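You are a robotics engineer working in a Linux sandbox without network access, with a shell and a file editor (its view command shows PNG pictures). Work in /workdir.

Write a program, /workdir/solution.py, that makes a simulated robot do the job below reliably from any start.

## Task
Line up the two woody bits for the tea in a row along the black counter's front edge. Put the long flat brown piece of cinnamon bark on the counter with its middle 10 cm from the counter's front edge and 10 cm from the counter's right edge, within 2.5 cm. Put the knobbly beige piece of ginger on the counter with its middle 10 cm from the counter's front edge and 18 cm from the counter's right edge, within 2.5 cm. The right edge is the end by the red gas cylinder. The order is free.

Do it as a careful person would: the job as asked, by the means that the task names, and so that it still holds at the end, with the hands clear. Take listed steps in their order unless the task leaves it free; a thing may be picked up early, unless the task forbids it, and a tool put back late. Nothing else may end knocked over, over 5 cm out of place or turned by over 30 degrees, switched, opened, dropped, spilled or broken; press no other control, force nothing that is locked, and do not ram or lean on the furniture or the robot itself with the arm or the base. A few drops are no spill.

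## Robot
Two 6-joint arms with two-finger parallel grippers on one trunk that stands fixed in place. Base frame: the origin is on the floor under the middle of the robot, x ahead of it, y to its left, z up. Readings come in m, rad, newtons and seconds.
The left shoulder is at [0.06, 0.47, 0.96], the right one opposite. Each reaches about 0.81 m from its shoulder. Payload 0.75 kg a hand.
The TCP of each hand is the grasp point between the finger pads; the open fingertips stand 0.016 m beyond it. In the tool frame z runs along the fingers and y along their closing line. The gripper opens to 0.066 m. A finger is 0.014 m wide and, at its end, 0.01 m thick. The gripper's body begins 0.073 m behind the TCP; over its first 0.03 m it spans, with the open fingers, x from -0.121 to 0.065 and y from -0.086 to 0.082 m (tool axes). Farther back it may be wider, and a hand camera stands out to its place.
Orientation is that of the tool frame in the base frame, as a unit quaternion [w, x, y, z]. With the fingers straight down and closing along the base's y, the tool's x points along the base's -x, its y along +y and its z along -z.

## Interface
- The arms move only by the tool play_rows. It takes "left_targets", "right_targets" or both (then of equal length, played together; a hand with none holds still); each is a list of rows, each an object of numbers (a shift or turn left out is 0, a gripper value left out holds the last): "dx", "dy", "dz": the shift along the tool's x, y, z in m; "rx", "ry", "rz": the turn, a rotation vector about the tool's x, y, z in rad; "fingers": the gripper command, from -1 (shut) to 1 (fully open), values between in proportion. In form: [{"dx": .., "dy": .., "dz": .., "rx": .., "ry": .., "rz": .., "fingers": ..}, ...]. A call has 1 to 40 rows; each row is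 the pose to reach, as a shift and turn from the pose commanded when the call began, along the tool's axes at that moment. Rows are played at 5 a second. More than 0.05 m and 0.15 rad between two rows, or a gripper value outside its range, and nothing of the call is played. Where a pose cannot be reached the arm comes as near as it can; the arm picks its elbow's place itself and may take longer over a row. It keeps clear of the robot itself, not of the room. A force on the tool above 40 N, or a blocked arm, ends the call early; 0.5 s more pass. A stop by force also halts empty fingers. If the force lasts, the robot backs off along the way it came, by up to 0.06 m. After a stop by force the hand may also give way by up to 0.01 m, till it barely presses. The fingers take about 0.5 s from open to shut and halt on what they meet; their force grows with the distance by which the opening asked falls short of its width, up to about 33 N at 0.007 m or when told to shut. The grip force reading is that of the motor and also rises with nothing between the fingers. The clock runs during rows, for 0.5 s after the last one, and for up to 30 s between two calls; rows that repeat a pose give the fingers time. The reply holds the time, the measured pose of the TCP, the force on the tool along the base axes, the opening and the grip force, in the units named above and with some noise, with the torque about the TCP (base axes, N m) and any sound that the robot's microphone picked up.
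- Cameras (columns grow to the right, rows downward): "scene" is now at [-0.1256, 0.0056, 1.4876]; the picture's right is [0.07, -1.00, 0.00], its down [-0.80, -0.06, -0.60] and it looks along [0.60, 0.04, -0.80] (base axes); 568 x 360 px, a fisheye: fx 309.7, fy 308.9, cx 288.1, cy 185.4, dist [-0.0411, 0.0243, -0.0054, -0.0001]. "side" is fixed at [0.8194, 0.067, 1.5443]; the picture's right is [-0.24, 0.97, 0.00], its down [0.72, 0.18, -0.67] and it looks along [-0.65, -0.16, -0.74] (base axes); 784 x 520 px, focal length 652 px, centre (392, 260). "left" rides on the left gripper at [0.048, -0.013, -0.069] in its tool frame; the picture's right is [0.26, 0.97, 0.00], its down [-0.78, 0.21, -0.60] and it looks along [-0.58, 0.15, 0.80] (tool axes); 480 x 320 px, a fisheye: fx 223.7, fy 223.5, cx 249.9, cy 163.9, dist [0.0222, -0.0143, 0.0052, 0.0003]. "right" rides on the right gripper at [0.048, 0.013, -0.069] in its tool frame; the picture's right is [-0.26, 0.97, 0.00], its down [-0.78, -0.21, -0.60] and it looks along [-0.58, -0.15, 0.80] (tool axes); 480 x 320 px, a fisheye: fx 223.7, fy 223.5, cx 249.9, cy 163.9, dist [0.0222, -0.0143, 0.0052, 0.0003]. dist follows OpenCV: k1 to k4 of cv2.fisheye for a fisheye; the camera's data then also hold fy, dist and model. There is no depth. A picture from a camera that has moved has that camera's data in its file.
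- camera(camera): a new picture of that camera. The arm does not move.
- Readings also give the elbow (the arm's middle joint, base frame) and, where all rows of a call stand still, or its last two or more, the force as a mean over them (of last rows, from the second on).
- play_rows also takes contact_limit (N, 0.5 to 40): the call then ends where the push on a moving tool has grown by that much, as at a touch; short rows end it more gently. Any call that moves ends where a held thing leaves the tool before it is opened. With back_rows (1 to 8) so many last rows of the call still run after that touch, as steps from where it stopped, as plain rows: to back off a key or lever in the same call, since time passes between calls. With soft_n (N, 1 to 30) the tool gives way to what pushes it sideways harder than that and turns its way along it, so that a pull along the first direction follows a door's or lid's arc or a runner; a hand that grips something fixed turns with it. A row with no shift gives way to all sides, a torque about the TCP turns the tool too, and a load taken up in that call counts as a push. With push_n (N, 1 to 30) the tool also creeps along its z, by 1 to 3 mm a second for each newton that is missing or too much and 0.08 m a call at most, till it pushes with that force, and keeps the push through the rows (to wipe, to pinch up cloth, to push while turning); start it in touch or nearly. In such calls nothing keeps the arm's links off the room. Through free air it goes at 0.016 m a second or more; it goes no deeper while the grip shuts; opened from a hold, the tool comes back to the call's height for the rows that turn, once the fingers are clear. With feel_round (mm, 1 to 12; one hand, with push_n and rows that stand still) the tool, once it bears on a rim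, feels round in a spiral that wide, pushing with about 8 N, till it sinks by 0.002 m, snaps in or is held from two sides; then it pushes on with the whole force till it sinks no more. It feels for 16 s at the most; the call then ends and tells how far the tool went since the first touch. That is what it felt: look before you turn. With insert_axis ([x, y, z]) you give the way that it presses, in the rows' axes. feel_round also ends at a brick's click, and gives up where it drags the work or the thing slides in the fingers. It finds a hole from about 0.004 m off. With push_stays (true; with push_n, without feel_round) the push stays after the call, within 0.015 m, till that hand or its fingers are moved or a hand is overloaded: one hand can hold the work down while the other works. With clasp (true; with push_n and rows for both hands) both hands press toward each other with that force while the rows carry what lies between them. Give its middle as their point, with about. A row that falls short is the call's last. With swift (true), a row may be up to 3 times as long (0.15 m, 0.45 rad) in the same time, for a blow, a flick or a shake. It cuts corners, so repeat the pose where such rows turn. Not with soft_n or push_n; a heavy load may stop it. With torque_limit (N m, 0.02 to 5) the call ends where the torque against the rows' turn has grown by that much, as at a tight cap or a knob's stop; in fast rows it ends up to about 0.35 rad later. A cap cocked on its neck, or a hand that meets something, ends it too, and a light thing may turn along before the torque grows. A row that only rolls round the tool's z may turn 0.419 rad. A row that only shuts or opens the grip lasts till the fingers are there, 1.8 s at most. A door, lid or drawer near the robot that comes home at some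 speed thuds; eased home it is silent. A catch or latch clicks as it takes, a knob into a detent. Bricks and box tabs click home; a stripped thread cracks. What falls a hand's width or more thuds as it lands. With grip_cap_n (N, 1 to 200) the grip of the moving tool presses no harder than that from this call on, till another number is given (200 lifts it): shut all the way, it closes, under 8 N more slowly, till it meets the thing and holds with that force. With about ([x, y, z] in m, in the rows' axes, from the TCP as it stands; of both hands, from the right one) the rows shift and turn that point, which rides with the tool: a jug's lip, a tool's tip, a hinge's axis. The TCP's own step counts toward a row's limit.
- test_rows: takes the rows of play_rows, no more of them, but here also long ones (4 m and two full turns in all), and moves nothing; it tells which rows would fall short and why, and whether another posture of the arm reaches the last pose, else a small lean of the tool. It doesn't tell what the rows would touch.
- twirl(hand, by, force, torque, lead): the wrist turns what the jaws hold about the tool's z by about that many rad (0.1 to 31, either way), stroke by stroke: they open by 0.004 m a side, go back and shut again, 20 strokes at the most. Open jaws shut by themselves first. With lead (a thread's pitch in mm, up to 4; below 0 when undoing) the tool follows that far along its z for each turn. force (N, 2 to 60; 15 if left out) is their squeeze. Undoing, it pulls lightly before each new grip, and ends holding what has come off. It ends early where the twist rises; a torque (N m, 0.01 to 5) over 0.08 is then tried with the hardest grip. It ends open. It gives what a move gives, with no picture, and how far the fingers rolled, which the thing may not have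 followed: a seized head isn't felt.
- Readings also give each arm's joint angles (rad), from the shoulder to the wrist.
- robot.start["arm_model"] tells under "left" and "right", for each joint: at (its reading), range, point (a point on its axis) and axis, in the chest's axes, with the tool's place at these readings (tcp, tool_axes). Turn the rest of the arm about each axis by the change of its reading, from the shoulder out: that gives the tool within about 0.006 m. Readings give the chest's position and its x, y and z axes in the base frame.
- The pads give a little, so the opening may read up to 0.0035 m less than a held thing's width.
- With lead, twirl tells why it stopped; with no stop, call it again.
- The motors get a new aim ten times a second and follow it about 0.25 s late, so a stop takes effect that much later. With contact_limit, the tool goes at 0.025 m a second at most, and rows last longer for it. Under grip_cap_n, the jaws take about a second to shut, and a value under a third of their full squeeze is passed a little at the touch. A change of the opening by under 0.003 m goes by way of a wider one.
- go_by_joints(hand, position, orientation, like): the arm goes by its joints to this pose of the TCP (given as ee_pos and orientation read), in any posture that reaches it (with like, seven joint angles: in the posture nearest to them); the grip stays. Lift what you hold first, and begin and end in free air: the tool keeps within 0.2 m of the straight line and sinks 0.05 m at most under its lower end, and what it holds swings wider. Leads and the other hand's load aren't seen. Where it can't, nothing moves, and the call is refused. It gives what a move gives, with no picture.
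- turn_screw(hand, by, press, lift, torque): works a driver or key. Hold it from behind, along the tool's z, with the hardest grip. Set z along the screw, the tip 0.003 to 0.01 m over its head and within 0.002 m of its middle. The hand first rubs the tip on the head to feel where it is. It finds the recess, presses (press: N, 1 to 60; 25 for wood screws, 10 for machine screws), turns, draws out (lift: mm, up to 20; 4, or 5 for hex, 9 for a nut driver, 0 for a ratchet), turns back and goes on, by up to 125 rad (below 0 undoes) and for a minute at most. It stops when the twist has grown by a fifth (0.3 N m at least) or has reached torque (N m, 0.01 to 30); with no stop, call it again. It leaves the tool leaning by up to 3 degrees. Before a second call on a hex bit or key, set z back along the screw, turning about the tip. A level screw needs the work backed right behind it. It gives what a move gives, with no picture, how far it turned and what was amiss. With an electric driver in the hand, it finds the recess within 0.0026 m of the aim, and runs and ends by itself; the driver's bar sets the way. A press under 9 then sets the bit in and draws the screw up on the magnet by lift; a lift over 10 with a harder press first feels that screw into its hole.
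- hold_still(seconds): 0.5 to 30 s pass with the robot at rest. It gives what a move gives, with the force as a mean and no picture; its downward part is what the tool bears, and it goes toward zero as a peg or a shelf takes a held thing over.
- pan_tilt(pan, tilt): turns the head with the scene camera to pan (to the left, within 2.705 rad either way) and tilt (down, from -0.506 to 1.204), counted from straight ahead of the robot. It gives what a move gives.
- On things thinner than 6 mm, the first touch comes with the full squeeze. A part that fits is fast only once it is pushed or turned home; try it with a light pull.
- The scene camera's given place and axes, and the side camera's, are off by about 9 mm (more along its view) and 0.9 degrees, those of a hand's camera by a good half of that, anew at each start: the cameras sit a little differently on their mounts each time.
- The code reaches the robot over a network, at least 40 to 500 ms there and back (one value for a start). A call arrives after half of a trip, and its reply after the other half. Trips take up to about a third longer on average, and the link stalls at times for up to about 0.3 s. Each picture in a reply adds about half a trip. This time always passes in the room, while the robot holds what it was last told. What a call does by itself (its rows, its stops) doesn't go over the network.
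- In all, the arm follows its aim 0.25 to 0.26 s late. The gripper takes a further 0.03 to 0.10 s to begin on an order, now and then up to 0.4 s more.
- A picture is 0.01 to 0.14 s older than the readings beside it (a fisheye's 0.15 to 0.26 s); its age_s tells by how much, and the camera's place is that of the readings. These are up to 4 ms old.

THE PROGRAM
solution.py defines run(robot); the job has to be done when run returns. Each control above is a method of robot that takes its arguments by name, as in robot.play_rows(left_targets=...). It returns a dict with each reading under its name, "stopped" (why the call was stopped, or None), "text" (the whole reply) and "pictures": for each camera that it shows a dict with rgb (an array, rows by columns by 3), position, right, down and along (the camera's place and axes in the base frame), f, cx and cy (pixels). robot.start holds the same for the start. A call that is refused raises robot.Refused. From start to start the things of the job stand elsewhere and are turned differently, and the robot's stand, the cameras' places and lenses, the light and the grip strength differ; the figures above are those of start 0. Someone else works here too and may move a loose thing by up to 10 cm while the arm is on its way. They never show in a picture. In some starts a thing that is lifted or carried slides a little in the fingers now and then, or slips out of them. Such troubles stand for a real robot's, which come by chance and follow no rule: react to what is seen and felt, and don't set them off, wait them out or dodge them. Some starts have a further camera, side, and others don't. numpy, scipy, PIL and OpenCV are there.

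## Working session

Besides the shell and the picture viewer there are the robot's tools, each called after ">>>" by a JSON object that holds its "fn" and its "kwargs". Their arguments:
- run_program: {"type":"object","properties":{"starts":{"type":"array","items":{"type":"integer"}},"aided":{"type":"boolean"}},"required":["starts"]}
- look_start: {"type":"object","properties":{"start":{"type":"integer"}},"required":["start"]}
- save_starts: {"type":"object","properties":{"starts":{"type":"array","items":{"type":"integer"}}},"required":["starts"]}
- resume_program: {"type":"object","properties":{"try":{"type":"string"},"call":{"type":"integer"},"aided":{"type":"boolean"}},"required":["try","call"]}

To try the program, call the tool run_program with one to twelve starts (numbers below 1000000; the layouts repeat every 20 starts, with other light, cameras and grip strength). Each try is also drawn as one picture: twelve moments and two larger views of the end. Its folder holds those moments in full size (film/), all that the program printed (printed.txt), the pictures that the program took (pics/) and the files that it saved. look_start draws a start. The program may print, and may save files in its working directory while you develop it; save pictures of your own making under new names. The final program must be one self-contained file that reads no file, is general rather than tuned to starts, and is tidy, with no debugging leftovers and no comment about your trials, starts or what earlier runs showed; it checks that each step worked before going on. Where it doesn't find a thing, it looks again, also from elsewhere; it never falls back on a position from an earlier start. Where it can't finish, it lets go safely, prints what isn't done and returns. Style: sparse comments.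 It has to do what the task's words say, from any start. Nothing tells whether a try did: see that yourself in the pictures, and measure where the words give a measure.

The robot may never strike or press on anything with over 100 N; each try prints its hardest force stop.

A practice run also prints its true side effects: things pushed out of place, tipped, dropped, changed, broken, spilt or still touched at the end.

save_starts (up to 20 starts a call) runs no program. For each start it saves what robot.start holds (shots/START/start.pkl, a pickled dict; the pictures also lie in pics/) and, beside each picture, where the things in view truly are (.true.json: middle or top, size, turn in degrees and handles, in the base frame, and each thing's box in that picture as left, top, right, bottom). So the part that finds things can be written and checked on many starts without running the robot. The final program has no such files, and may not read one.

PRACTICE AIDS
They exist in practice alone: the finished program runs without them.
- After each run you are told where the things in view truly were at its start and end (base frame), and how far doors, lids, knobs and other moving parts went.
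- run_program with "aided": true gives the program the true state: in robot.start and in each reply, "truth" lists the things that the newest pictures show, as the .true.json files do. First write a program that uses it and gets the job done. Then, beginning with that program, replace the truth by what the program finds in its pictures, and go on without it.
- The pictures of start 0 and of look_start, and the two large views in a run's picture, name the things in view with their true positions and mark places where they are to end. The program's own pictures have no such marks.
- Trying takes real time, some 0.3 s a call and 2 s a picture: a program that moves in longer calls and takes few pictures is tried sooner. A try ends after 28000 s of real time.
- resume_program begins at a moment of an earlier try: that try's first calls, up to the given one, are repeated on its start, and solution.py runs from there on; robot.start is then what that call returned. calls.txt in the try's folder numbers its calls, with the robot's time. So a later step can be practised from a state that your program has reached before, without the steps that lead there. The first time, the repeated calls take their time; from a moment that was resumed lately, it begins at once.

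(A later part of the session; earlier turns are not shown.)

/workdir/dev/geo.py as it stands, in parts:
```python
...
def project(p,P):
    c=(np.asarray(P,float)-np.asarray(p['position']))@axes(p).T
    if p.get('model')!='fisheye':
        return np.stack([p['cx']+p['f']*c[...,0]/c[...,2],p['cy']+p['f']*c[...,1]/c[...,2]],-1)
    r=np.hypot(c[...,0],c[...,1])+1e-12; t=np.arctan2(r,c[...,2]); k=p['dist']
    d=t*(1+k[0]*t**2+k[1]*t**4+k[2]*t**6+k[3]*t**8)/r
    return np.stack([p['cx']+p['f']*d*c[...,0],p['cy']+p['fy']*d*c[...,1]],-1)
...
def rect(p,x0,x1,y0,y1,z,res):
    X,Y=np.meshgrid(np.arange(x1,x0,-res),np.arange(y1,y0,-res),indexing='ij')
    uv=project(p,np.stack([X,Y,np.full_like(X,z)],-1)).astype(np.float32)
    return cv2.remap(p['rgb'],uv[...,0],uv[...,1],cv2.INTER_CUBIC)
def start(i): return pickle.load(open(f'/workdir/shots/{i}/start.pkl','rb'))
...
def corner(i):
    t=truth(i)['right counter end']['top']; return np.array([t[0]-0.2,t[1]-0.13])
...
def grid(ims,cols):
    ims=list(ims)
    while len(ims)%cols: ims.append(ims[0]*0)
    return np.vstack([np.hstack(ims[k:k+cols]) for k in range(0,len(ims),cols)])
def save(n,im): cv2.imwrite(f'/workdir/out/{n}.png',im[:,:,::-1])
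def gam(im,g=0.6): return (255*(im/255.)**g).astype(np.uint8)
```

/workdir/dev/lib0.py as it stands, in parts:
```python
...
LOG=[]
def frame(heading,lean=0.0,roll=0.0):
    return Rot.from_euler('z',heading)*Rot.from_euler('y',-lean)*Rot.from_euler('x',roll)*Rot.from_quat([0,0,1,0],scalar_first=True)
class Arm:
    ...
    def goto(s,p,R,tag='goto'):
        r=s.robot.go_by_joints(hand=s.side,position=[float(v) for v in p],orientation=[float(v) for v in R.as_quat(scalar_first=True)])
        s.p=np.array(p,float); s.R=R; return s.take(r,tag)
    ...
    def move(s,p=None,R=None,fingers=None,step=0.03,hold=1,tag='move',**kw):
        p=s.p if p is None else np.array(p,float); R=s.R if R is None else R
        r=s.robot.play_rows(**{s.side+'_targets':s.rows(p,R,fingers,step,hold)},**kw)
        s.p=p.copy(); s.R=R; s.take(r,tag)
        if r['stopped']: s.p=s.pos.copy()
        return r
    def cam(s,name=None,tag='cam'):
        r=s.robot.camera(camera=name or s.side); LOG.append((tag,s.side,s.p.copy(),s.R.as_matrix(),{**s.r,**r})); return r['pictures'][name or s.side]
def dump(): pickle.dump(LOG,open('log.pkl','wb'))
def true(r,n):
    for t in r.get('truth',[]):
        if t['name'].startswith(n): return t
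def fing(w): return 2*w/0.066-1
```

View /workdir/out/show.png

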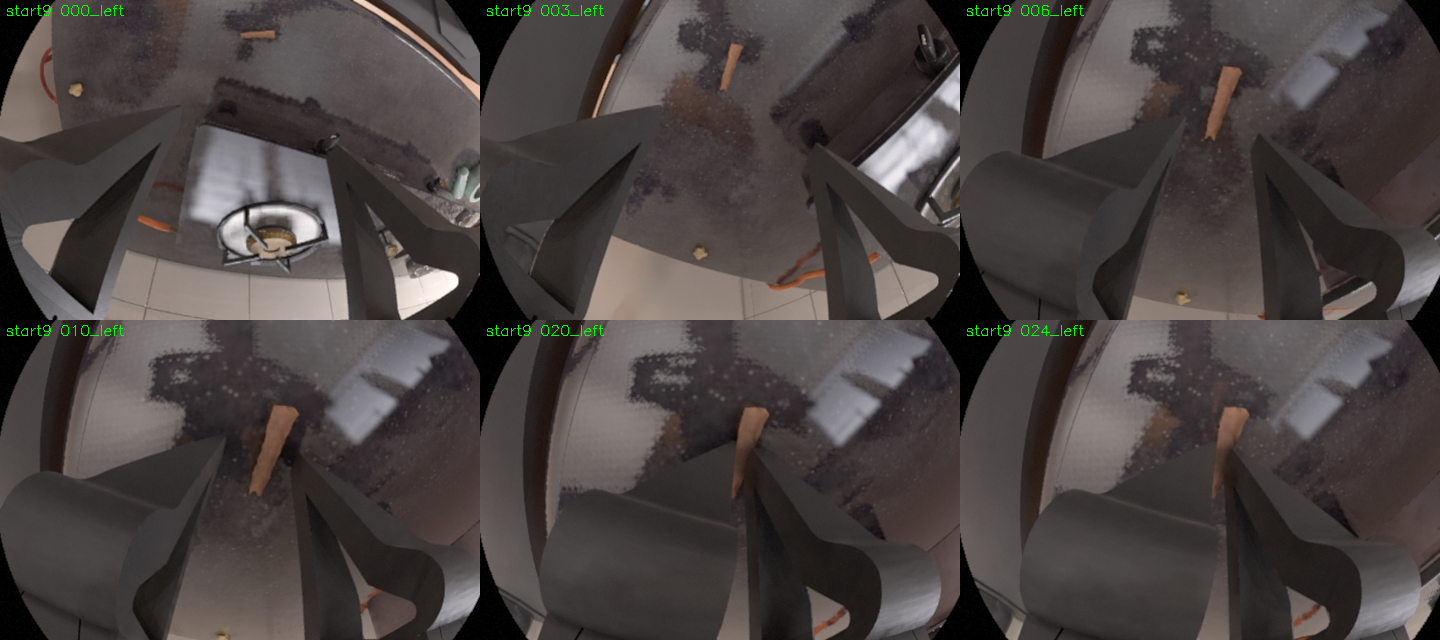

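```bash
cd /workdir; cat > dev/e2.py <<'E'
def run(robot):
    L=Arm(robot,'left'); R=Arm(robot,'right')
    R.goto([0.32,-0.3,1.05],frame(0))
    robot.pan_tilt(pan=0.25,tilt=0.4)
    for h,w in [(0,0.066),(0,0.03),(-np.pi/2,0.03)]:
        L.goto([0.25,0.1,1.2],frame(h)); L.move(fingers=fing(w),hold=3); L.cam('scene'); L.cam('side')
    dump()
E
cat dev/lib0.py dev/e2.py > solution.py
```

```text
(no output)
```

>>> {"fn": "run_program", "kwargs": {"starts": [17]}}

```text
start 17: the program crashed; ended at 3 s after 3 calls; force stops 0; side effects: none; picture: runs/004_start17/film.png
truly, at the start (base frame, m): cinnamon bark piece middle [0.285, 0.262, 0.852], turned -70.0 degrees; right counter end top [0.4, -0.02, 0.85], turned -90.0 degrees; ginger piece middle [0.396, 0.073, 0.857], turned -68.0 degrees; right burner knob middle [0.387, 0.297, 0.906], turned to 0.0 degrees (shut 0.0, open 165.0); right pan support middle [0.565, 0.279, 0.953], turned -92.0 degrees; gas stove middle [0.559, 0.406, 0.906], turned -92.0 degrees; left burner knob middle [0.395, 0.566, 0.906], turned to 0.0 degrees (shut 0.0, open 165.0); left pan support middle [0.573, 0.549, 0.953], turned -92.0 degrees
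truly, at the end (base frame, m): cinnamon bark piece middle [0.285, 0.262, 0.852], turned -70.0 degrees; right counter end top [0.4, -0.02, 0.85], turned -90.0 degrees; ginger piece middle [0.396, 0.073, 0.857], turned -68.0 degrees; right burner knob middle [0.387, 0.297, 0.906], turned to 0.0 degrees (shut 0.0, open 165.0); right pan support middle [0.565, 0.279, 0.953], turned -92.0 degrees; gas stove middle [0.559, 0.406, 0.906], turned -92.0 degrees; left burner knob middle [0.395, 0.566, 0.906], turned to 0.0 degrees (shut 0.0, open 165.0); left pan support middle [0.573, 0.549, 0.953], turned -92.0 degrees
truly, parts that move: right burner knob turns from 0 (shut) to 165 (open) degrees: 0 at the start, 0 to 0 on the way, 0 at the end; left burner knob turns from 0 (shut) to 165 (open) degrees: 0 at the start, 0 to 0 on the way, 0 at the end
goto       t=1.9 pos [ 0.3214 -0.2981  1.0422] e [ 1.4  1.9 -7.8] er [-1.   1.6 -0.2] F [10.8  8.   5.8] w 0.0661 g 0.1 [] 
Traceback (most recent call last):
  File "solution.py", line 47, in run
    L.goto([0.25,0.1,1.2],frame(h)); L.move(fingers=fing(w),hold=3); L.cam('scene'); L.cam('side')
    ~~~~~~^^^^^^^^^^^^^^^^^^^^^^^^^
  File "solution.py", line 18, in goto
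    r=s.robot.go_by_joints(hand=s.side,position=[float(v) for v in p],orientation=[float(v) for v in R.as_quat(scalar_first=True)])
Refused: it found no way there; nothing moved
```

```bash
cd /workdir; sed -i 's/\[0.25,0.1,1.2\]/[0.27,0.15,1.12]/; s/pan=0.25,tilt=0.4/pan=0.3,tilt=0.6/' dev/e2.py; cat dev/lib0.py dev/e2.py > solution.py
```

```text
(no output)
```

>>> {"fn": "run_program", "kwargs": {"starts": [2], "aided": true}}

```text
start 2: the program ran to its end; ended at 13 s after 14 calls; force stops 0; side effects: none; picture: runs/005_start2/film.png
truly, at the start (base frame, m): cinnamon bark piece middle [0.254, 0.24, 0.852], turned -70.0 degrees; right counter end top [0.4, -0.02, 0.85], turned -90.0 degrees; ginger piece middle [0.383, 0.055, 0.857], turned 25.0 degrees; right burner knob middle [0.387, 0.297, 0.906], turned to 0.0 degrees (shut 0.0, open 165.0); right pan support middle [0.565, 0.279, 0.953], turned -92.0 degrees; gas stove middle [0.559, 0.406, 0.906], turned -92.0 degrees; left burner knob middle [0.395, 0.566, 0.906], turned to 0.0 degrees (shut 0.0, open 165.0)
truly, at the end (base frame, m): cinnamon bark piece middle [0.254, 0.24, 0.852], turned -70.0 degrees; right counter end top [0.4, -0.02, 0.85], turned -90.0 degrees; ginger piece middle [0.383, 0.055, 0.857], turned 25.0 degrees; right burner knob middle [0.387, 0.297, 0.906], turned to 0.0 degrees (shut 0.0, open 165.0); right pan support middle [0.565, 0.279, 0.953], turned -92.0 degrees; gas stove middle [0.559, 0.406, 0.906], turned -92.0 degrees
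truly, parts that move: right burner knob turns from 0 (shut) to 165 (open) degrees: 0 at the start, 0 to 0 on the way, 0 at the end; left burner knob turns from 0 (shut) to 165 (open) degrees: 0 at the start, 0 to 0 on the way, 0 at the end
goto       t=2.0 pos [ 0.3216 -0.2975  1.0417] e [ 1.6  2.5 -8.3] er [-0.9  1.4  0.2] F [10.4  9.   5.5] w 0.066 g 0.0 [] 
goto       t=4.3 pos [0.2697 0.1532 1.1152] e [-0.3  3.2 -4.8] er [ 0.9  0.7 -0.1] F [-8.2 12.3 -7.7] w 0.0658 g 0.0 [] 
move       t=5.8 pos [0.2697 0.1523 1.115 ] e [-0.3  2.3 -5. ] er [ 0.9  0.7 -0.1] F [-7.3 12.6 -7.9] w 0.0658 g 0.1 [] 
goto       t=6.9 pos [0.2698 0.1521 1.1152] e [-0.2  2.1 -4.8] er [ 0.9  0.6 -0.1] F [-6.3 10.4 -7.8] w 0.0658 g 0.2 [] 
move       t=8.6 pos [0.27   0.1519 1.1154] e [ 0.   1.9 -4.6] er [ 0.9  0.5 -0.1] F [-5.8 10.4 -5.5] w 0.0305 g 0.0 [] 
goto       t=10.9 pos [0.2699 0.1511 1.115 ] e [-0.1  1.1 -5. ] er [0.8 0.6 0.4] F [-5.7  7.8 -5.4] w 0.0305 g 0.1 [] 
move       t=12.3 pos [0.2703 0.1512 1.115 ] e [ 0.3  1.2 -5. ] er [0.9 0.4 0.3] F [-1.7  2.6 -1.3] w 0.0305 g 0.0 []
```

```bash
cd /workdir/dev; cat > a2.py <<'E'
from geo import *
L=pickle.load(open('/workdir/runs/005_start2/log.pkl','rb'))
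ims=[]
for tag,side,p,R,r in L:
    if tag=='cam' and 'scene' in r['pictures']:
        P=r['pictures']['scene']; o=np.array(r['left_ee_pos']); res=0.0005
        Z,Y=np.meshgrid(np.arange(0.24,-0.04,-res),np.arange(0.14,-0.14,-res),indexing='ij')
        uv=project(P,o+np.stack([0*Y,Y,Z],-1)).astype(np.float32)
        im=gam(cv2.remap(P['rgb'],uv[...,0],uv[...,1],cv2.INTER_CUBIC),0.4)
        for k in range(0,560,40):
            im[k,::4]=(0,255,0); im[::4,k]=(0,255,0)
        ims.append(im)
save('a2',grid(ims,3))
E
python3 a2.py
```

```text
(no output)
```

View /workdir/out/a2.png

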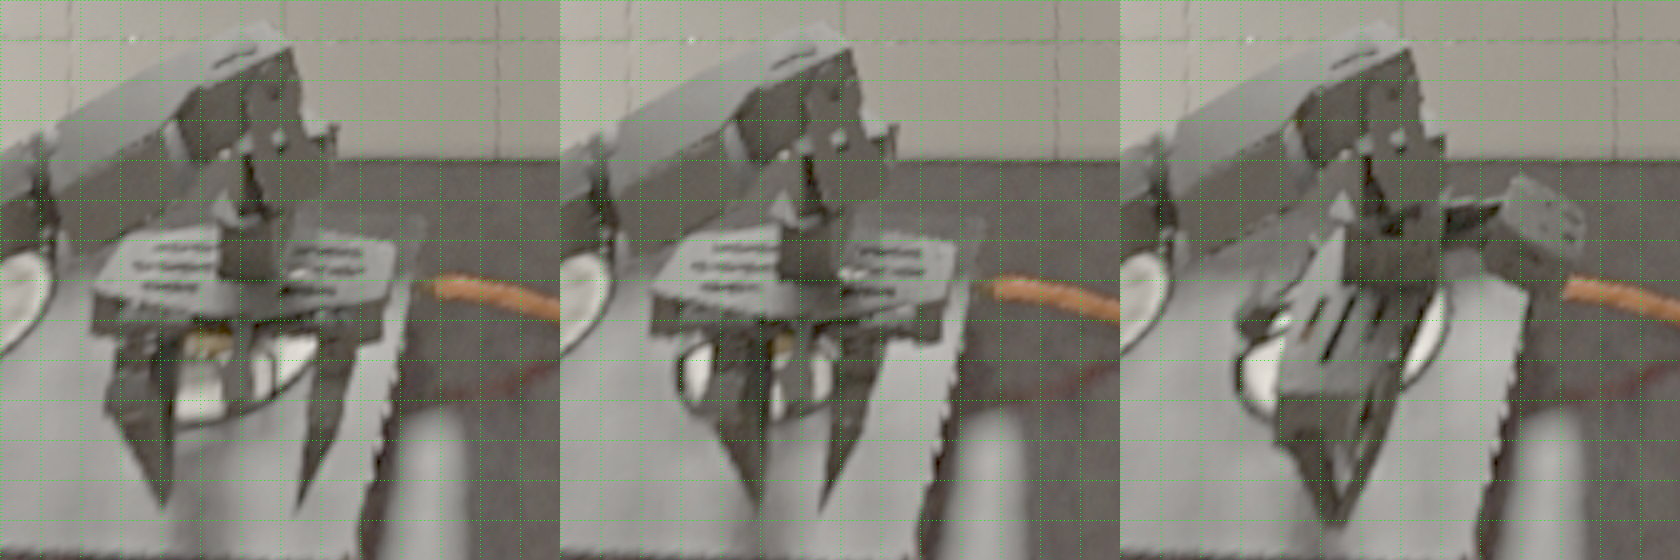

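>>> {"fn": "save_starts", "kwargs": {"starts": [20,21,22,23,24,25,26,27,28,29,30,31,32,33,34,35,36,37,38,39]}}

```text
shots/20: start.pkl, pics/000_scene.true.json, pics/000_right.true.json, pics/000_left.true.json, pics/000_side.true.json
shots/21: start.pkl, pics/000_scene.true.json, pics/000_right.true.json, pics/000_left.true.json, pics/000_side.true.json
shots/22: start.pkl, pics/000_scene.true.json, pics/000_right.true.json, pics/000_left.true.json, pics/000_side.true.json
shots/23: start.pkl, pics/000_scene.true.json, pics/000_right.true.json, pics/000_left.true.json, pics/000_side.true.json
shots/24: start.pkl, pics/000_scene.true.json, pics/000_right.true.json, pics/000_left.true.json, pics/000_side.true.json
shots/25: start.pkl, pics/000_scene.true.json, pics/000_right.true.json, pics/000_left.true.json, pics/000_side.true.json
shots/26: start.pkl, pics/000_scene.true.json, pics/000_right.true.json, pics/000_left.true.json, pics/000_side.true.json
shots/27: start.pkl, pics/000_scene.true.json, pics/000_right.true.json, pics/000_left.true.json, pics/000_side.true.json
shots/28: start.pkl, pics/000_scene.true.json, pics/000_right.true.json, pics/000_left.true.json, pics/000_side.true.json
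shots/29: start.pkl, pics/000_scene.true.json, pics/000_right.true.json, pics/000_left.true.json, pics/000_side.true.json
shots/30: start.pkl, pics/000_scene.true.json, pics/000_right.true.json, pics/000_left.true.json, pics/000_side.true.json
shots/31: start.pkl, pics/000_scene.true.json, pics/000_right.true.json, pics/000_left.true.json, pics/000_side.true.json
shots/32: start.pkl, pics/000_scene.true.json, pics/000_right.true.json, pics/000_left.true.json, pics/000_side.true.json
shots/33: start.pkl, pics/000_scene.true.json, pics/000_right.true.json, pics/000_left.true.json, pics/000_side.true.json
shots/34: start.pkl, pics/000_scene.true.json, pics/000_right.true.json, pics/000_left.true.json, pics/000_side.true.json
shots/35: start.pkl, pics/000_scene.true.json, pics/000_right.true.json, pics/000_left.true.json, pics/000_side.true.json
shots/36: start.pkl, pics/000_scene.true.json, pics/000_right.true.json, pics/000_left.true.json, pics/000_side.true.json
shots/37: start.pkl, pics/000_scene.true.json, pics/000_right.true.json, pics/000_left.true.json, pics/000_side.true.json
shots/38: start.pkl, pics/000_scene.true.json, pics/000_right.true.json, pics/000_left.true.json, pics/000_side.true.json
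shots/39: start.pkl, pics/000_scene.true.json, pics/000_right.true.json, pics/000_left.true.json, pics/000_side.true.json
```

>>> {"fn": "save_starts", "kwargs": {"starts": [40,41,42,43,44,45,46,47,48,49,50,51,52,53,54,55,56,57,58,59]}}

```text
shots/40: start.pkl, pics/000_scene.true.json, pics/000_right.true.json, pics/000_left.true.json, pics/000_side.true.json
shots/41: start.pkl, pics/000_scene.true.json, pics/000_right.true.json, pics/000_left.true.json, pics/000_side.true.json
shots/42: start.pkl, pics/000_scene.true.json, pics/000_right.true.json, pics/000_left.true.json, pics/000_side.true.json
shots/43: start.pkl, pics/000_scene.true.json, pics/000_right.true.json, pics/000_left.true.json, pics/000_side.true.json
shots/44: start.pkl, pics/000_scene.true.json, pics/000_right.true.json, pics/000_left.true.json, pics/000_side.true.json
shots/45: start.pkl, pics/000_scene.true.json, pics/000_right.true.json, pics/000_left.true.json, pics/000_side.true.json
shots/46: start.pkl, pics/000_scene.true.json, pics/000_right.true.json, pics/000_left.true.json, pics/000_side.true.json
shots/47: start.pkl, pics/000_scene.true.json, pics/000_right.true.json, pics/000_left.true.json, pics/000_side.true.json
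shots/48: start.pkl, pics/000_scene.true.json, pics/000_right.true.json, pics/000_left.true.json, pics/000_side.true.json
shots/49: start.pkl, pics/000_scene.true.json, pics/000_right.true.json, pics/000_left.true.json, pics/000_side.true.json
shots/50: start.pkl, pics/000_scene.true.json, pics/000_right.true.json, pics/000_left.true.json, pics/000_side.true.json
shots/51: start.pkl, pics/000_scene.true.json, pics/000_right.true.json, pics/000_left.true.json, pics/000_side.true.json
shots/52: start.pkl, pics/000_scene.true.json, pics/000_right.true.json, pics/000_left.true.json, pics/000_side.true.json
shots/53: start.pkl, pics/000_scene.true.json, pics/000_right.true.json, pics/000_left.true.json, pics/000_side.true.json
shots/54: start.pkl, pics/000_scene.true.json, pics/000_right.true.json, pics/000_left.true.json, pics/000_side.true.json
shots/55: start.pkl, pics/000_scene.true.json, pics/000_right.true.json, pics/000_left.true.json, pics/000_side.true.json
shots/56: start.pkl, pics/000_scene.true.json, pics/000_right.true.json, pics/000_left.true.json, pics/000_side.true.json
shots/57: start.pkl, pics/000_scene.true.json, pics/000_right.true.json, pics/000_left.true.json, pics/000_side.true.json
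shots/58: start.pkl, pics/000_scene.true.json, pics/000_right.true.json, pics/000_left.true.json, pics/000_side.true.json
shots/59: start.pkl, pics/000_scene.true.json, pics/000_right.true.json, pics/000_left.true.json, pics/000_side.true.json
```

```bash
cd /workdir; cat > dev/e3.py <<'E'
import io,contextlib
def run(robot):
    L=Arm(robot,'left'); R=Arm(robot,'right')
    c=true(robot.start,'cinn')
    out=[]
    with contextlib.redirect_stdout(open('detail.txt','w')):
        for A,y in [(R,-0.33),(L,0.36)]:
            A.goto([0.40,y,1.12],frame(0,np.radians(55))); A.move(hold=2); A.cam(tag='open'); A.move(fingers=-1,hold=3); A.cam(tag='shut')
        robot.pan_tilt(pan=0.05,tilt=0.95); L.cam('scene','scene')
        for lean,roll in [(0,0),(0,8),(0,-8),(0,14),(0,-14),(20,0),(20,8),(0,20)]:
            p=np.array(c['centre']); h=np.radians(c['yaw']); F=frame(h,np.radians(lean),np.radians(roll))
            T=lambda z: np.array([p[0],p[1],z])-F.apply([0,0,0.016])
            if not out: L.goto(T(0.97),F); L.move(fingers=fing(0.03),hold=2); L.cam()
            L.move(T(0.90),F,fingers=fing(0.03))
            L.move(T(0.87),step=0.015)
            if not out: L.cam()
            L.move(T(0.843),step=0.005,tag='down'); z0=L.pos[2]+F.apply([0,0,0.016])[2]; f0=L.force[2]
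            L.move(fingers=-1,hold=3,tag='close'); w=L.width;  z1=L.pos[2]+F.apply([0,0,0.016])[2]
            L.move(T(0.885),step=0.01,tag='lift'); L.cam(); c1=true(LOG[-1][4],'cinn')
            out.append(f"lean {lean} roll {roll} z0 {z0:.4f} z1 {z1:.4f} f {f0} w {w} {L.width} tip {L.pos+L.rot.apply([0,0,0.016])} piece {c1['centre']} {c1['yaw']} {c1['tilt']}")
            L.move(T(0.847),step=0.008); L.move(fingers=fing(0.025),hold=2); L.move(T(0.90),step=0.015); L.cam(); c=true(LOG[-1][4],'cinn')
    print('\n'.join(out))
    dump()
E
cat dev/lib0.py dev/e3.py > solution.py
```

```text
(no output)
```

>>> {"fn": "run_program", "kwargs": {"starts": [3,8,2], "aided": true}}

```text
start 3: the program ran to its end; ended at 127 s after 96 calls; force stops 5, the hardest at 44 N; side effects: stove is still touched; picture: runs/008_start3/film.png
truly, at the start (base frame, m): cinnamon bark piece middle [0.272, 0.02, 0.852], turned -70.0 degrees; right counter end top [0.4, -0.07, 0.85], turned -90.0 degrees; ginger piece middle [0.361, -0.039, 0.857], turned -2.0 degrees; right burner knob middle [0.387, 0.247, 0.906], turned to 0.0 degrees (shut 0.0, open 165.0); right pan support middle [0.565, 0.229, 0.953], turned -92.0 degrees; gas stove middle [0.559, 0.356, 0.906], turned -92.0 degrees
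truly, at the end (base frame, m): cinnamon bark piece middle [0.433, 0.026, 0.852], turned 122.0 degrees; right counter end top [0.4, -0.07, 0.85], turned -90.0 degrees; ginger piece middle [0.361, -0.039, 0.857], turned -2.0 degrees; right burner knob middle [0.392, 0.244, 0.906], turned to 0.0 degrees (shut 0.0, open 165.0); right pan support middle [0.569, 0.229, 0.953], turned -91.0 degrees; gas stove middle [0.562, 0.355, 0.906], turned -91.0 degrees; left burner knob middle [0.396, 0.514, 0.906], turned to 0.0 degrees (shut 0.0, open 165.0)
truly, parts that move: right burner knob turns from 0 (shut) to 165 (open) degrees: 0 at the start, 0 to 0 on the way, 0 at the end; left burner knob turns from 0 (shut) to 165 (open) degrees: 0 at the start, 0 to 0 on the way, 0 at the end; right pantry cupboard door turns from 0 (shut) to 108 (open) degrees: 0 at the start, 0 to 0 on the way, 0 at the end
lean 0 roll 0 z0 0.8484 z1 0.8483 f 18.5 w 0.007 0.007 tip [0.2704 0.0276 0.8601] piece [0.279, 0.03, 0.864] -68.0 2
lean 0 roll 8 z0 0.8511 z1 0.8495 f 21.7 w 0.0021 0.0021 tip [0.2776 0.0298 0.8621] piece [0.287, 0.033, 0.876] -65.0 97
lean 0 roll -8 z0 0.8511 z1 0.8484 f 21.2 w 0.0 0.0 tip [0.2923 0.0359 0.8613] piece [0.275, 0.023, 0.852] -73.0 180
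lean 0 roll 14 z0 0.8543 z1 0.8510 f 22.9 w 0.002 0.002 tip [0.2712 0.0301 0.8602] piece [0.28, 0.033, 0.868] -72.0 77
lean 0 roll -14 z0 0.8527 z1 0.8484 f 21.5 w 0.0 0.0 tip [0.2776 0.0323 0.8612] piece [0.28, 0.026, 0.852] -72.0 0
lean 20 roll 0 z0 0.8548 z1 0.8544 f 25.2 w 0.0023 0.0022 tip [0.2768 0.034  0.8604] piece [0.286, 0.034, 0.869] -69.0 87
lean 20 roll 8 z0 0.8567 z1 0.8553 f 29.3 w 0.0 0.0 tip [0.2903 0.0337 0.8594] piece [0.433, 0.026, 0.852] 122.0 0
lean 0 roll 20 z0 0.8794 z1 0.8795 f 3.1 w 0.0 0.0004 tip [0.3448 0.0551 0.884 ] piece [0.433, 0.026, 0.852] 122.0 0

start 8: the program ran to its end; ended at 125 s after 96 calls; force stops 0; side effects: none; picture: runs/008_start8/film.png
truly, at the start (base frame, m): cinnamon bark piece middle [0.263, 0.014, 0.852], turned -70.0 degrees; right counter end top [0.4, -0.07, 0.85], turned -90.0 degrees; ginger piece middle [0.377, -0.106, 0.857], turned 90.0 degrees; right burner knob middle [0.387, 0.247, 0.906], turned to 0.0 degrees (shut 0.0, open 165.0); right pan support middle [0.565, 0.229, 0.953], turned -92.0 degrees; gas stove middle [0.559, 0.356, 0.906], turned -92.0 degrees; left burner knob middle [0.395, 0.516, 0.906], turned to 0.0 degrees (shut 0.0, open 165.0)
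truly, at the end (base frame, m): cinnamon bark piece middle [0.271, 0.013, 0.852], turned -60.0 degrees; right counter end top [0.4, -0.07, 0.85], turned -90.0 degrees; ginger piece middle [0.377, -0.106, 0.857], turned 90.0 degrees; right burner knob middle [0.387, 0.247, 0.906], turned to 0.0 degrees (shut 0.0, open 165.0); right pan support middle [0.565, 0.229, 0.953], turned -92.0 degrees; right pantry cupboard door middle [0.269, 0.052, 0.457], turned to 0.0 degrees (shut 0.0, open 108.0)
truly, parts that move: right burner knob turns from 0 (shut) to 165 (open) degrees: 0 at the start, 0 to 0 on the way, 0 at the end; left burner knob turns from 0 (shut) to 165 (open) degrees: 0 at the start, 0 to 0 on the way, 0 at the end; right pantry cupboard door turns from 0 (shut) to 108 (open) degrees: 0 at the start, 0 to 0 on the way, 0 at the end
lean 0 roll 0 z0 0.8489 z1 0.8486 f 18.9 w 0.0064 0.0064 tip [0.2586 0.0199 0.8612] piece [0.259, 0.021, 0.866] -73.0 2
lean 0 roll 8 z0 0.8513 z1 0.8490 f 21.5 w 0.0004 0.0004 tip [0.2586 0.0211 0.8604] piece [0.299, 0.025, 0.852] -72.0 180
lean 0 roll -8 z0 0.8522 z1 0.8521 f 18.9 w 0.0 0.0 tip [0.2966 0.0298 0.866 ] piece [0.297, 0.025, 0.852] -62.0 180
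lean 0 roll 14 z0 0.8535 z1 0.8492 f 22.9 w 0.0 0.0 tip [0.2827 0.0238 0.8619] piece [0.287, 0.02, 0.852] -61.0 180
lean 0 roll -14 z0 0.8552 z1 0.8518 f 25.2 w 0.0 0.0 tip [0.2877 0.027  0.8627] piece [0.287, 0.021, 0.852] -59.0 180
lean 20 roll 0 z0 0.8512 z1 0.8510 f 23.9 w 0.0059 0.0059 tip [0.2802 0.0244 0.8596] piece [0.28, 0.02, 0.863] -63.0 151
lean 20 roll 8 z0 0.8533 z1 0.8523 f 25.3 w 0.0 0.0 tip [0.2817 0.0197 0.8597] piece [0.28, 0.016, 0.852] -63.0 180
lean 0 roll 20 z0 0.8549 z1 0.8496 f 24.9 w 0.0 0.0 tip [0.2672 0.0196 0.8616] piece [0.27, 0.013, 0.852] -60.0 180

start 2: the program ran to its end; ended at 122 s after 96 calls; force stops 6, the hardest at 70 N; side effects: none; picture: runs/008_start2/film.png
truly, at the start (base frame, m): cinnamon bark piece middle [0.254, 0.24, 0.852], turned -70.0 degrees; right counter end top [0.4, -0.02, 0.85], turned -90.0 degrees; ginger piece middle [0.383, 0.055, 0.857], turned 25.0 degrees; right burner knob middle [0.387, 0.297, 0.906], turned to 0.0 degrees (shut 0.0, open 165.0); right pan support middle [0.565, 0.279, 0.953], turned -92.0 degrees; gas stove middle [0.559, 0.406, 0.906], turned -92.0 degrees; left burner knob middle [0.395, 0.566, 0.906], turned to 0.0 degrees (shut 0.0, open 165.0)
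truly, at the end (base frame, m): cinnamon bark piece middle [0.282, 0.253, 0.852], turned -59.0 degrees; right counter end top [0.4, -0.02, 0.85], turned -90.0 degrees; ginger piece middle [0.383, 0.055, 0.857], turned 25.0 degrees; right burner knob middle [0.387, 0.297, 0.906], turned to -0.0 degrees (shut 0.0, open 165.0); right pan support middle [0.565, 0.279, 0.953], turned -92.0 degrees; left burner knob middle [0.395, 0.566, 0.906], turned to 0.0 degrees (shut 0.0, open 165.0); gas stove middle [0.559, 0.406, 0.906], turned -92.0 degrees; left pan support middle [0.573, 0.549, 0.953], turned -92.0 degrees
truly, parts that move: right burner knob turns from 0 (shut) to 165 (open) degrees: 0 at the start, 0 to 0 on the way, -0 at the end; left burner knob turns from 0 (shut) to 165 (open) degrees: 0 at the start, 0 to 0 on the way, 0 at the end; right pantry cupboard door turns from 0 (shut) to 108 (open) degrees: 0 at the start, 0 to 0 on the way, 0 at the end
lean 0 roll 0 z0 0.8500 z1 0.8497 f 31.6 w 0.0068 0.0067 tip [0.2504 0.2465 0.8734] piece [0.256, 0.245, 0.877] -68.0 5
lean 0 roll 8 z0 0.8524 z1 0.8517 f 39.1 w 0.0067 0.0067 tip [0.2587 0.2431 0.8778] piece [0.266, 0.245, 0.88] -63.0 8
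lean 0 roll -8 z0 0.8520 z1 0.8491 f 27.3 w 0.0 0.0 tip [0.2673 0.2444 0.8756] piece [0.264, 0.239, 0.852] -62.0 0
lean 0 roll 14 z0 0.8554 z1 0.8531 f 36.6 w 0.002 0.002 tip [0.2631 0.2426 0.8759] piece [0.269, 0.251, 0.876] -59.0 99
lean 0 roll -14 z0 0.8531 z1 0.8523 f 22.6 w 0.0 0.0 tip [0.2763 0.2513 0.8763] piece [0.277, 0.249, 0.852] -61.0 0
lean 20 roll 0 z0 0.8553 z1 0.8573 f 6.0 w 0.0 0.0 tip [0.274  0.2517 0.8754] piece [0.278, 0.253, 0.852] -64.0 0
lean 20 roll 8 z0 0.8579 z1 0.8580 f 4.0 w 0.0066 0.0066 tip [0.2656 0.2514 0.878 ] piece [0.271, 0.258, 0.872] -58.0 1
lean 0 roll 20 z0 0.8592 z1 0.8590 f 4.0 w 0.0003 0.0003 tip [0.2765 0.2557 0.875 ] piece [0.282, 0.254, 0.852] -58.0 0
```

```bash
cd /workdir; grep -n 'stopped' runs/008_start2/detail.txt | cut -c1-260 | head -8; sed -n 9,22p runs/008_start2/detail.txt | cut -c1-150; cd dev; cat > a3.py <<'E'
from geo import *
ims=[]
for d in ['008_start3','008_start8','008_start2']:
    L=pickle.load(open(f'/workdir/runs/{d}/log.pkl','rb'))
    for tag,side,p,R,r in L:
        if tag in('open','shut'): ims.append(cv2.resize(r['pictures'][side]['rgb'],None,fx=0.8,fy=0.8,interpolation=cv2.INTER_AREA))
save('a3',grid(ims,4))
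E
python3 a3.py
```

```text
20:close      t=35.6 pos [0.2493 0.2349 0.8675] e [-9.7 -4.2  8.7] er [-0.5  1.  -0.8] F [-2.3  2.6  4.1] w 0.0067 g 33.1 [] stopped in row 1 (left hand): the force on the tool passed its limit at 43 N (the readings are from after the stop); the commanded pose
51:down       t=88.6 pos [0.2772 0.2527 0.8703] e [ 2.9 -1.1 12.3] er [-1.7  0.5 -0.2] F [-3.   3.4  6. ] w 0.0296 g 0.1 [] stopped in row 7 (left hand): the force on the tool passed its limit at 47 N (the readings are from after the stop); the commanded pose 
52:close      t=89.5 pos [0.2783 0.2528 0.8723] e [1.1 0.1 2. ] er [-1.8  0.2 -0.4] F [2.8 0.7 3.6] w 0.0 g 0.0 [] stopped in row 1 (left hand): the force on the tool passed its limit at 40 N (the readings are from after the stop); the commanded pose is now th
59:down       t=100.6 pos [0.2657 0.2514 0.8728] e [ 2.1 -1.5 14.9] er [-2.3 -0.8 -0.6] F [-4.9  5.1  4. ] w 0.0305 g 0.8 [] stopped in row 7 (left hand): the force on the tool passed its limit at 70 N (the readings are from after the stop); the commanded pose
67:down       t=114.0 pos [0.2771 0.2481 0.8742] e [ 2.7 -1.  16.2] er [-2.7 -1.5 -0.4] F [-1.5  4.5  4. ] w 0.0309 g 0.1 [] stopped in row 7 (left hand): the force on the tool passed its limit at 48 N (the readings are from after the stop); the commanded pose
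71:move       t=119.9 pos [0.279  0.2463 0.8739] e [ 4.6 -2.8 11.9] er [-3.9 -2.8 -0.4] F [-1.8  1.9  4.7] w 0.006 g 0.0 [] stopped in row 1 (left hand): the force on the tool passed its limit at 40 N (the readings are from after the stop); the commanded pose 
move       t=17.6 pos [0.2538 0.2433 0.9161] e [-0.2  3.3  0.1] er [ 0.3  0.2 -0.2] F [ 0.3 -2.9  6.5] w 0.0302 g 0.1 [] 
move       t=19.0 pos [0.254  0.2428 0.8858] e [ 0.   2.8 -0.2] er [ 0.3  0.2 -0.2] F [ 0.7 -2.5  7.1] w 0.0302 g 0.1 [] 
down       t=21.2 pos [0.2547 0.2401 0.866 ] e [0.7 0.1 7. ] er [-0.  -0.3  0.2] F [-1.9  2.3 31.6] w 0.0293 g 0.1 [] 
close      t=22.9 pos [0.2631 0.2431 0.8657] e [9.1 3.1 6.7] er [-0.2 -1.7  0.8] F [ 7.5  4.3 26. ] w 0.0068 g 32.6 [] 
lift       t=24.7 pos [0.2507 0.246  0.8894] e [ -3.3   6.  -11.6] er [1.8 1.2 0. ] F [  0.    0.9 -10.5] w 0.0067 g 32.6 [] 
move       t=26.7 pos [0.2545 0.2407 0.8656] e [0.5 0.7 2.6] er [ 0.2 -0.1 -0. ] F [ 0.4  1.  20.2] w 0.0067 g 32.4 [] 
move       t=28.1 pos [0.2476 0.238  0.8662] e [-6.4 -2.   3.2] er [-0.2  0.7  0.1] F [-6.6 -1.3 23.7] w 0.023 g 0.1 [] 
move       t=29.7 pos [0.2505 0.243  0.9034] e [ -3.5   3.  -12.6] er [ 1.3  1.2 -0. ] F [-1.  -0.3 -9.2] w 0.0251 g 0.1 [] 
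move       t=31.2 pos [0.2592 0.2405 0.9077] e [ 0.2  1.4 -8.1] er [1.2 0.9 0.2] F [ 6.8 -9.4 -1.3] w 0.0297 g 0.1 [] 
move       t=32.6 pos [0.2582 0.2406 0.8862] e [-0.8  1.5  0.4] er [0.2 0.2 0.2] F [ 1.8 -1.3  6.2] w 0.0297 g 0.0 [] 
down       t=34.6 pos [0.2585 0.24   0.8682] e [-0.5  0.9  9.4] er [-0.1  0.  -0.1] F [-3.5  4.6 39.1] w 0.0296 g 0.0 [] 
close      t=35.6 pos [0.2493 0.2349 0.8675] e [-9.7 -4.2  8.7] er [-0.5  1.  -0.8] F [-2.3  2.6  4.1] w 0.0067 g 33.1 [] stopped in row 1 (left hand)
lift       t=37.2 pos [0.2571 0.242  0.8937] e [-1.9  2.9 -7.1] er [ 0.7  1.6 -0.9] F [-1.  -0.4 -9. ] w 0.0067 g 33.1 [] 
move       t=39.2 pos [0.2604 0.2377 0.8677] e [ 1.4 -1.4  4.9] er [-1.1  0.6 -0.9] F [ 2.6 -1.   8.3] w 0.0067 g 33.0 [] 
```

View /workdir/out/a3.png

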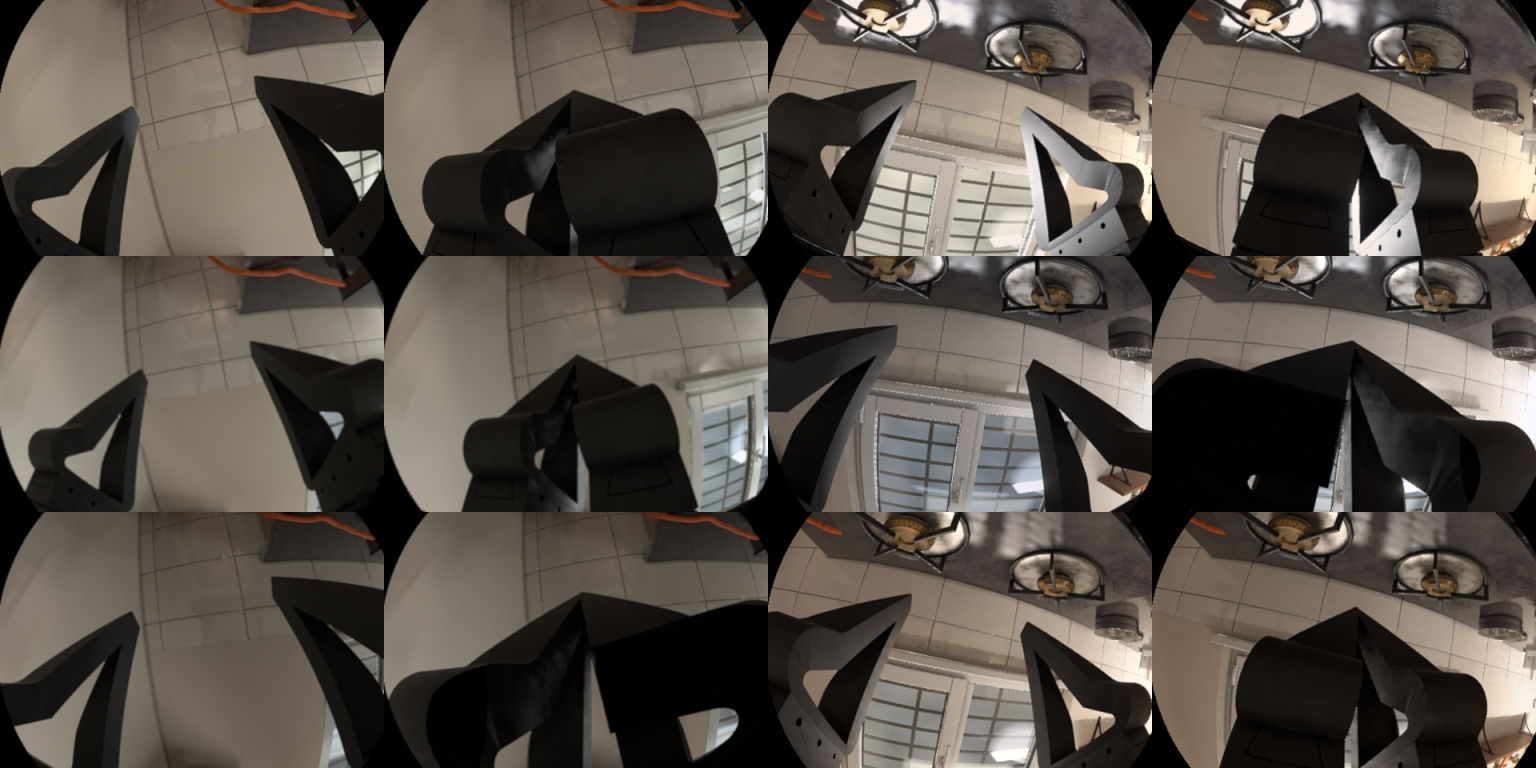

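```bash
cd /workdir/dev; cat > a4.py <<'E'
from geo import *
from scipy import ndimage as ni
np.set_printoptions(precision=2,suppress=True,linewidth=200)
ims=[];
for i in range(20,60):
    s=start(i); p=s['pictures']['scene']; res=0.002; c=corner(i)
    im=rect(p,c[0]-0.06,c[0]+0.32,c[1]-0.08,c[1]+0.5,0.85,res).astype(np.float32)
    med=np.median(im[20:150,20:240].reshape(-1,3),0)
    w=im*med.mean()/med
    warm=(w[...,0]-w[...,2])
    if i%3==0: print(i,med,np.median(np.abs(warm[20:150,20:240])))
    if i<38:
        a=np.clip(warm*4+60,0,255).astype(np.uint8)
        a=np.hstack([gam(im),np.dstack([a]*3)]); cv2.putText(a,str(i),(5,15),0,0.5,(0,255,0),1); ims.append(a)
save('a4',grid(ims,3))
E
python3 a4.py
```

```text
21 [40. 37. 37.] 3.3378377
24 [45. 34. 30.] 4.037037
27 [50. 45. 44.] 3.9172735
30 [34. 30. 31.] 2.8842506
33 [39. 31. 28.] 2.7521381
36 [40. 39. 41.] 2.9756088
39 [53. 48. 50.] 2.944025
42 [53. 48. 50.] 2.9060402
45 [69. 60. 56.] 6.032609
48 [49. 45. 44.] 3.4564018
51 [41. 36. 37.] 4.2333546
54 [49. 45. 45.] 3.3410454
57 [35. 34. 36.] 2.5Traceback (most recent call last):
  File "/workdir/dev/a4.py", line 15, in <module>
    save('a4',grid(ims,3))
              ~~~~^^^^^^^
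  File "/workdir/dev/geo.py", line 37, in grid
    return np.vstack([np.hstack(ims[k:k+cols]) for k in range(0,len(ims),cols)])
                      ~~~~~~~~~^^^^^^^^^^^^^^^
    return _nx.concatenate(arrs, 1, dtype=dtype, casting=casting)
           ~~~~~~~~~~~~~~~^^^^^^^^^^^^^^^^^^^^^^^^^^^^^^^^^^^^^^^
ValueError: all the input array dimensions except for the concatenation axis must match exactly, but along dimension 0, the array at index 0 has size 190 and the array at index 1 has size 191
```

View /workdir/out/a4.png

```text
The path /workdir/out/a4.png does not exist. Please provide a valid path.
```

```bash
cd /workdir/dev; sed -i 's/ims.append(a)/ims.append(a[:189,:578])/' a4.py; python3 a4.py >/dev/null
```

```text
(no output)
```

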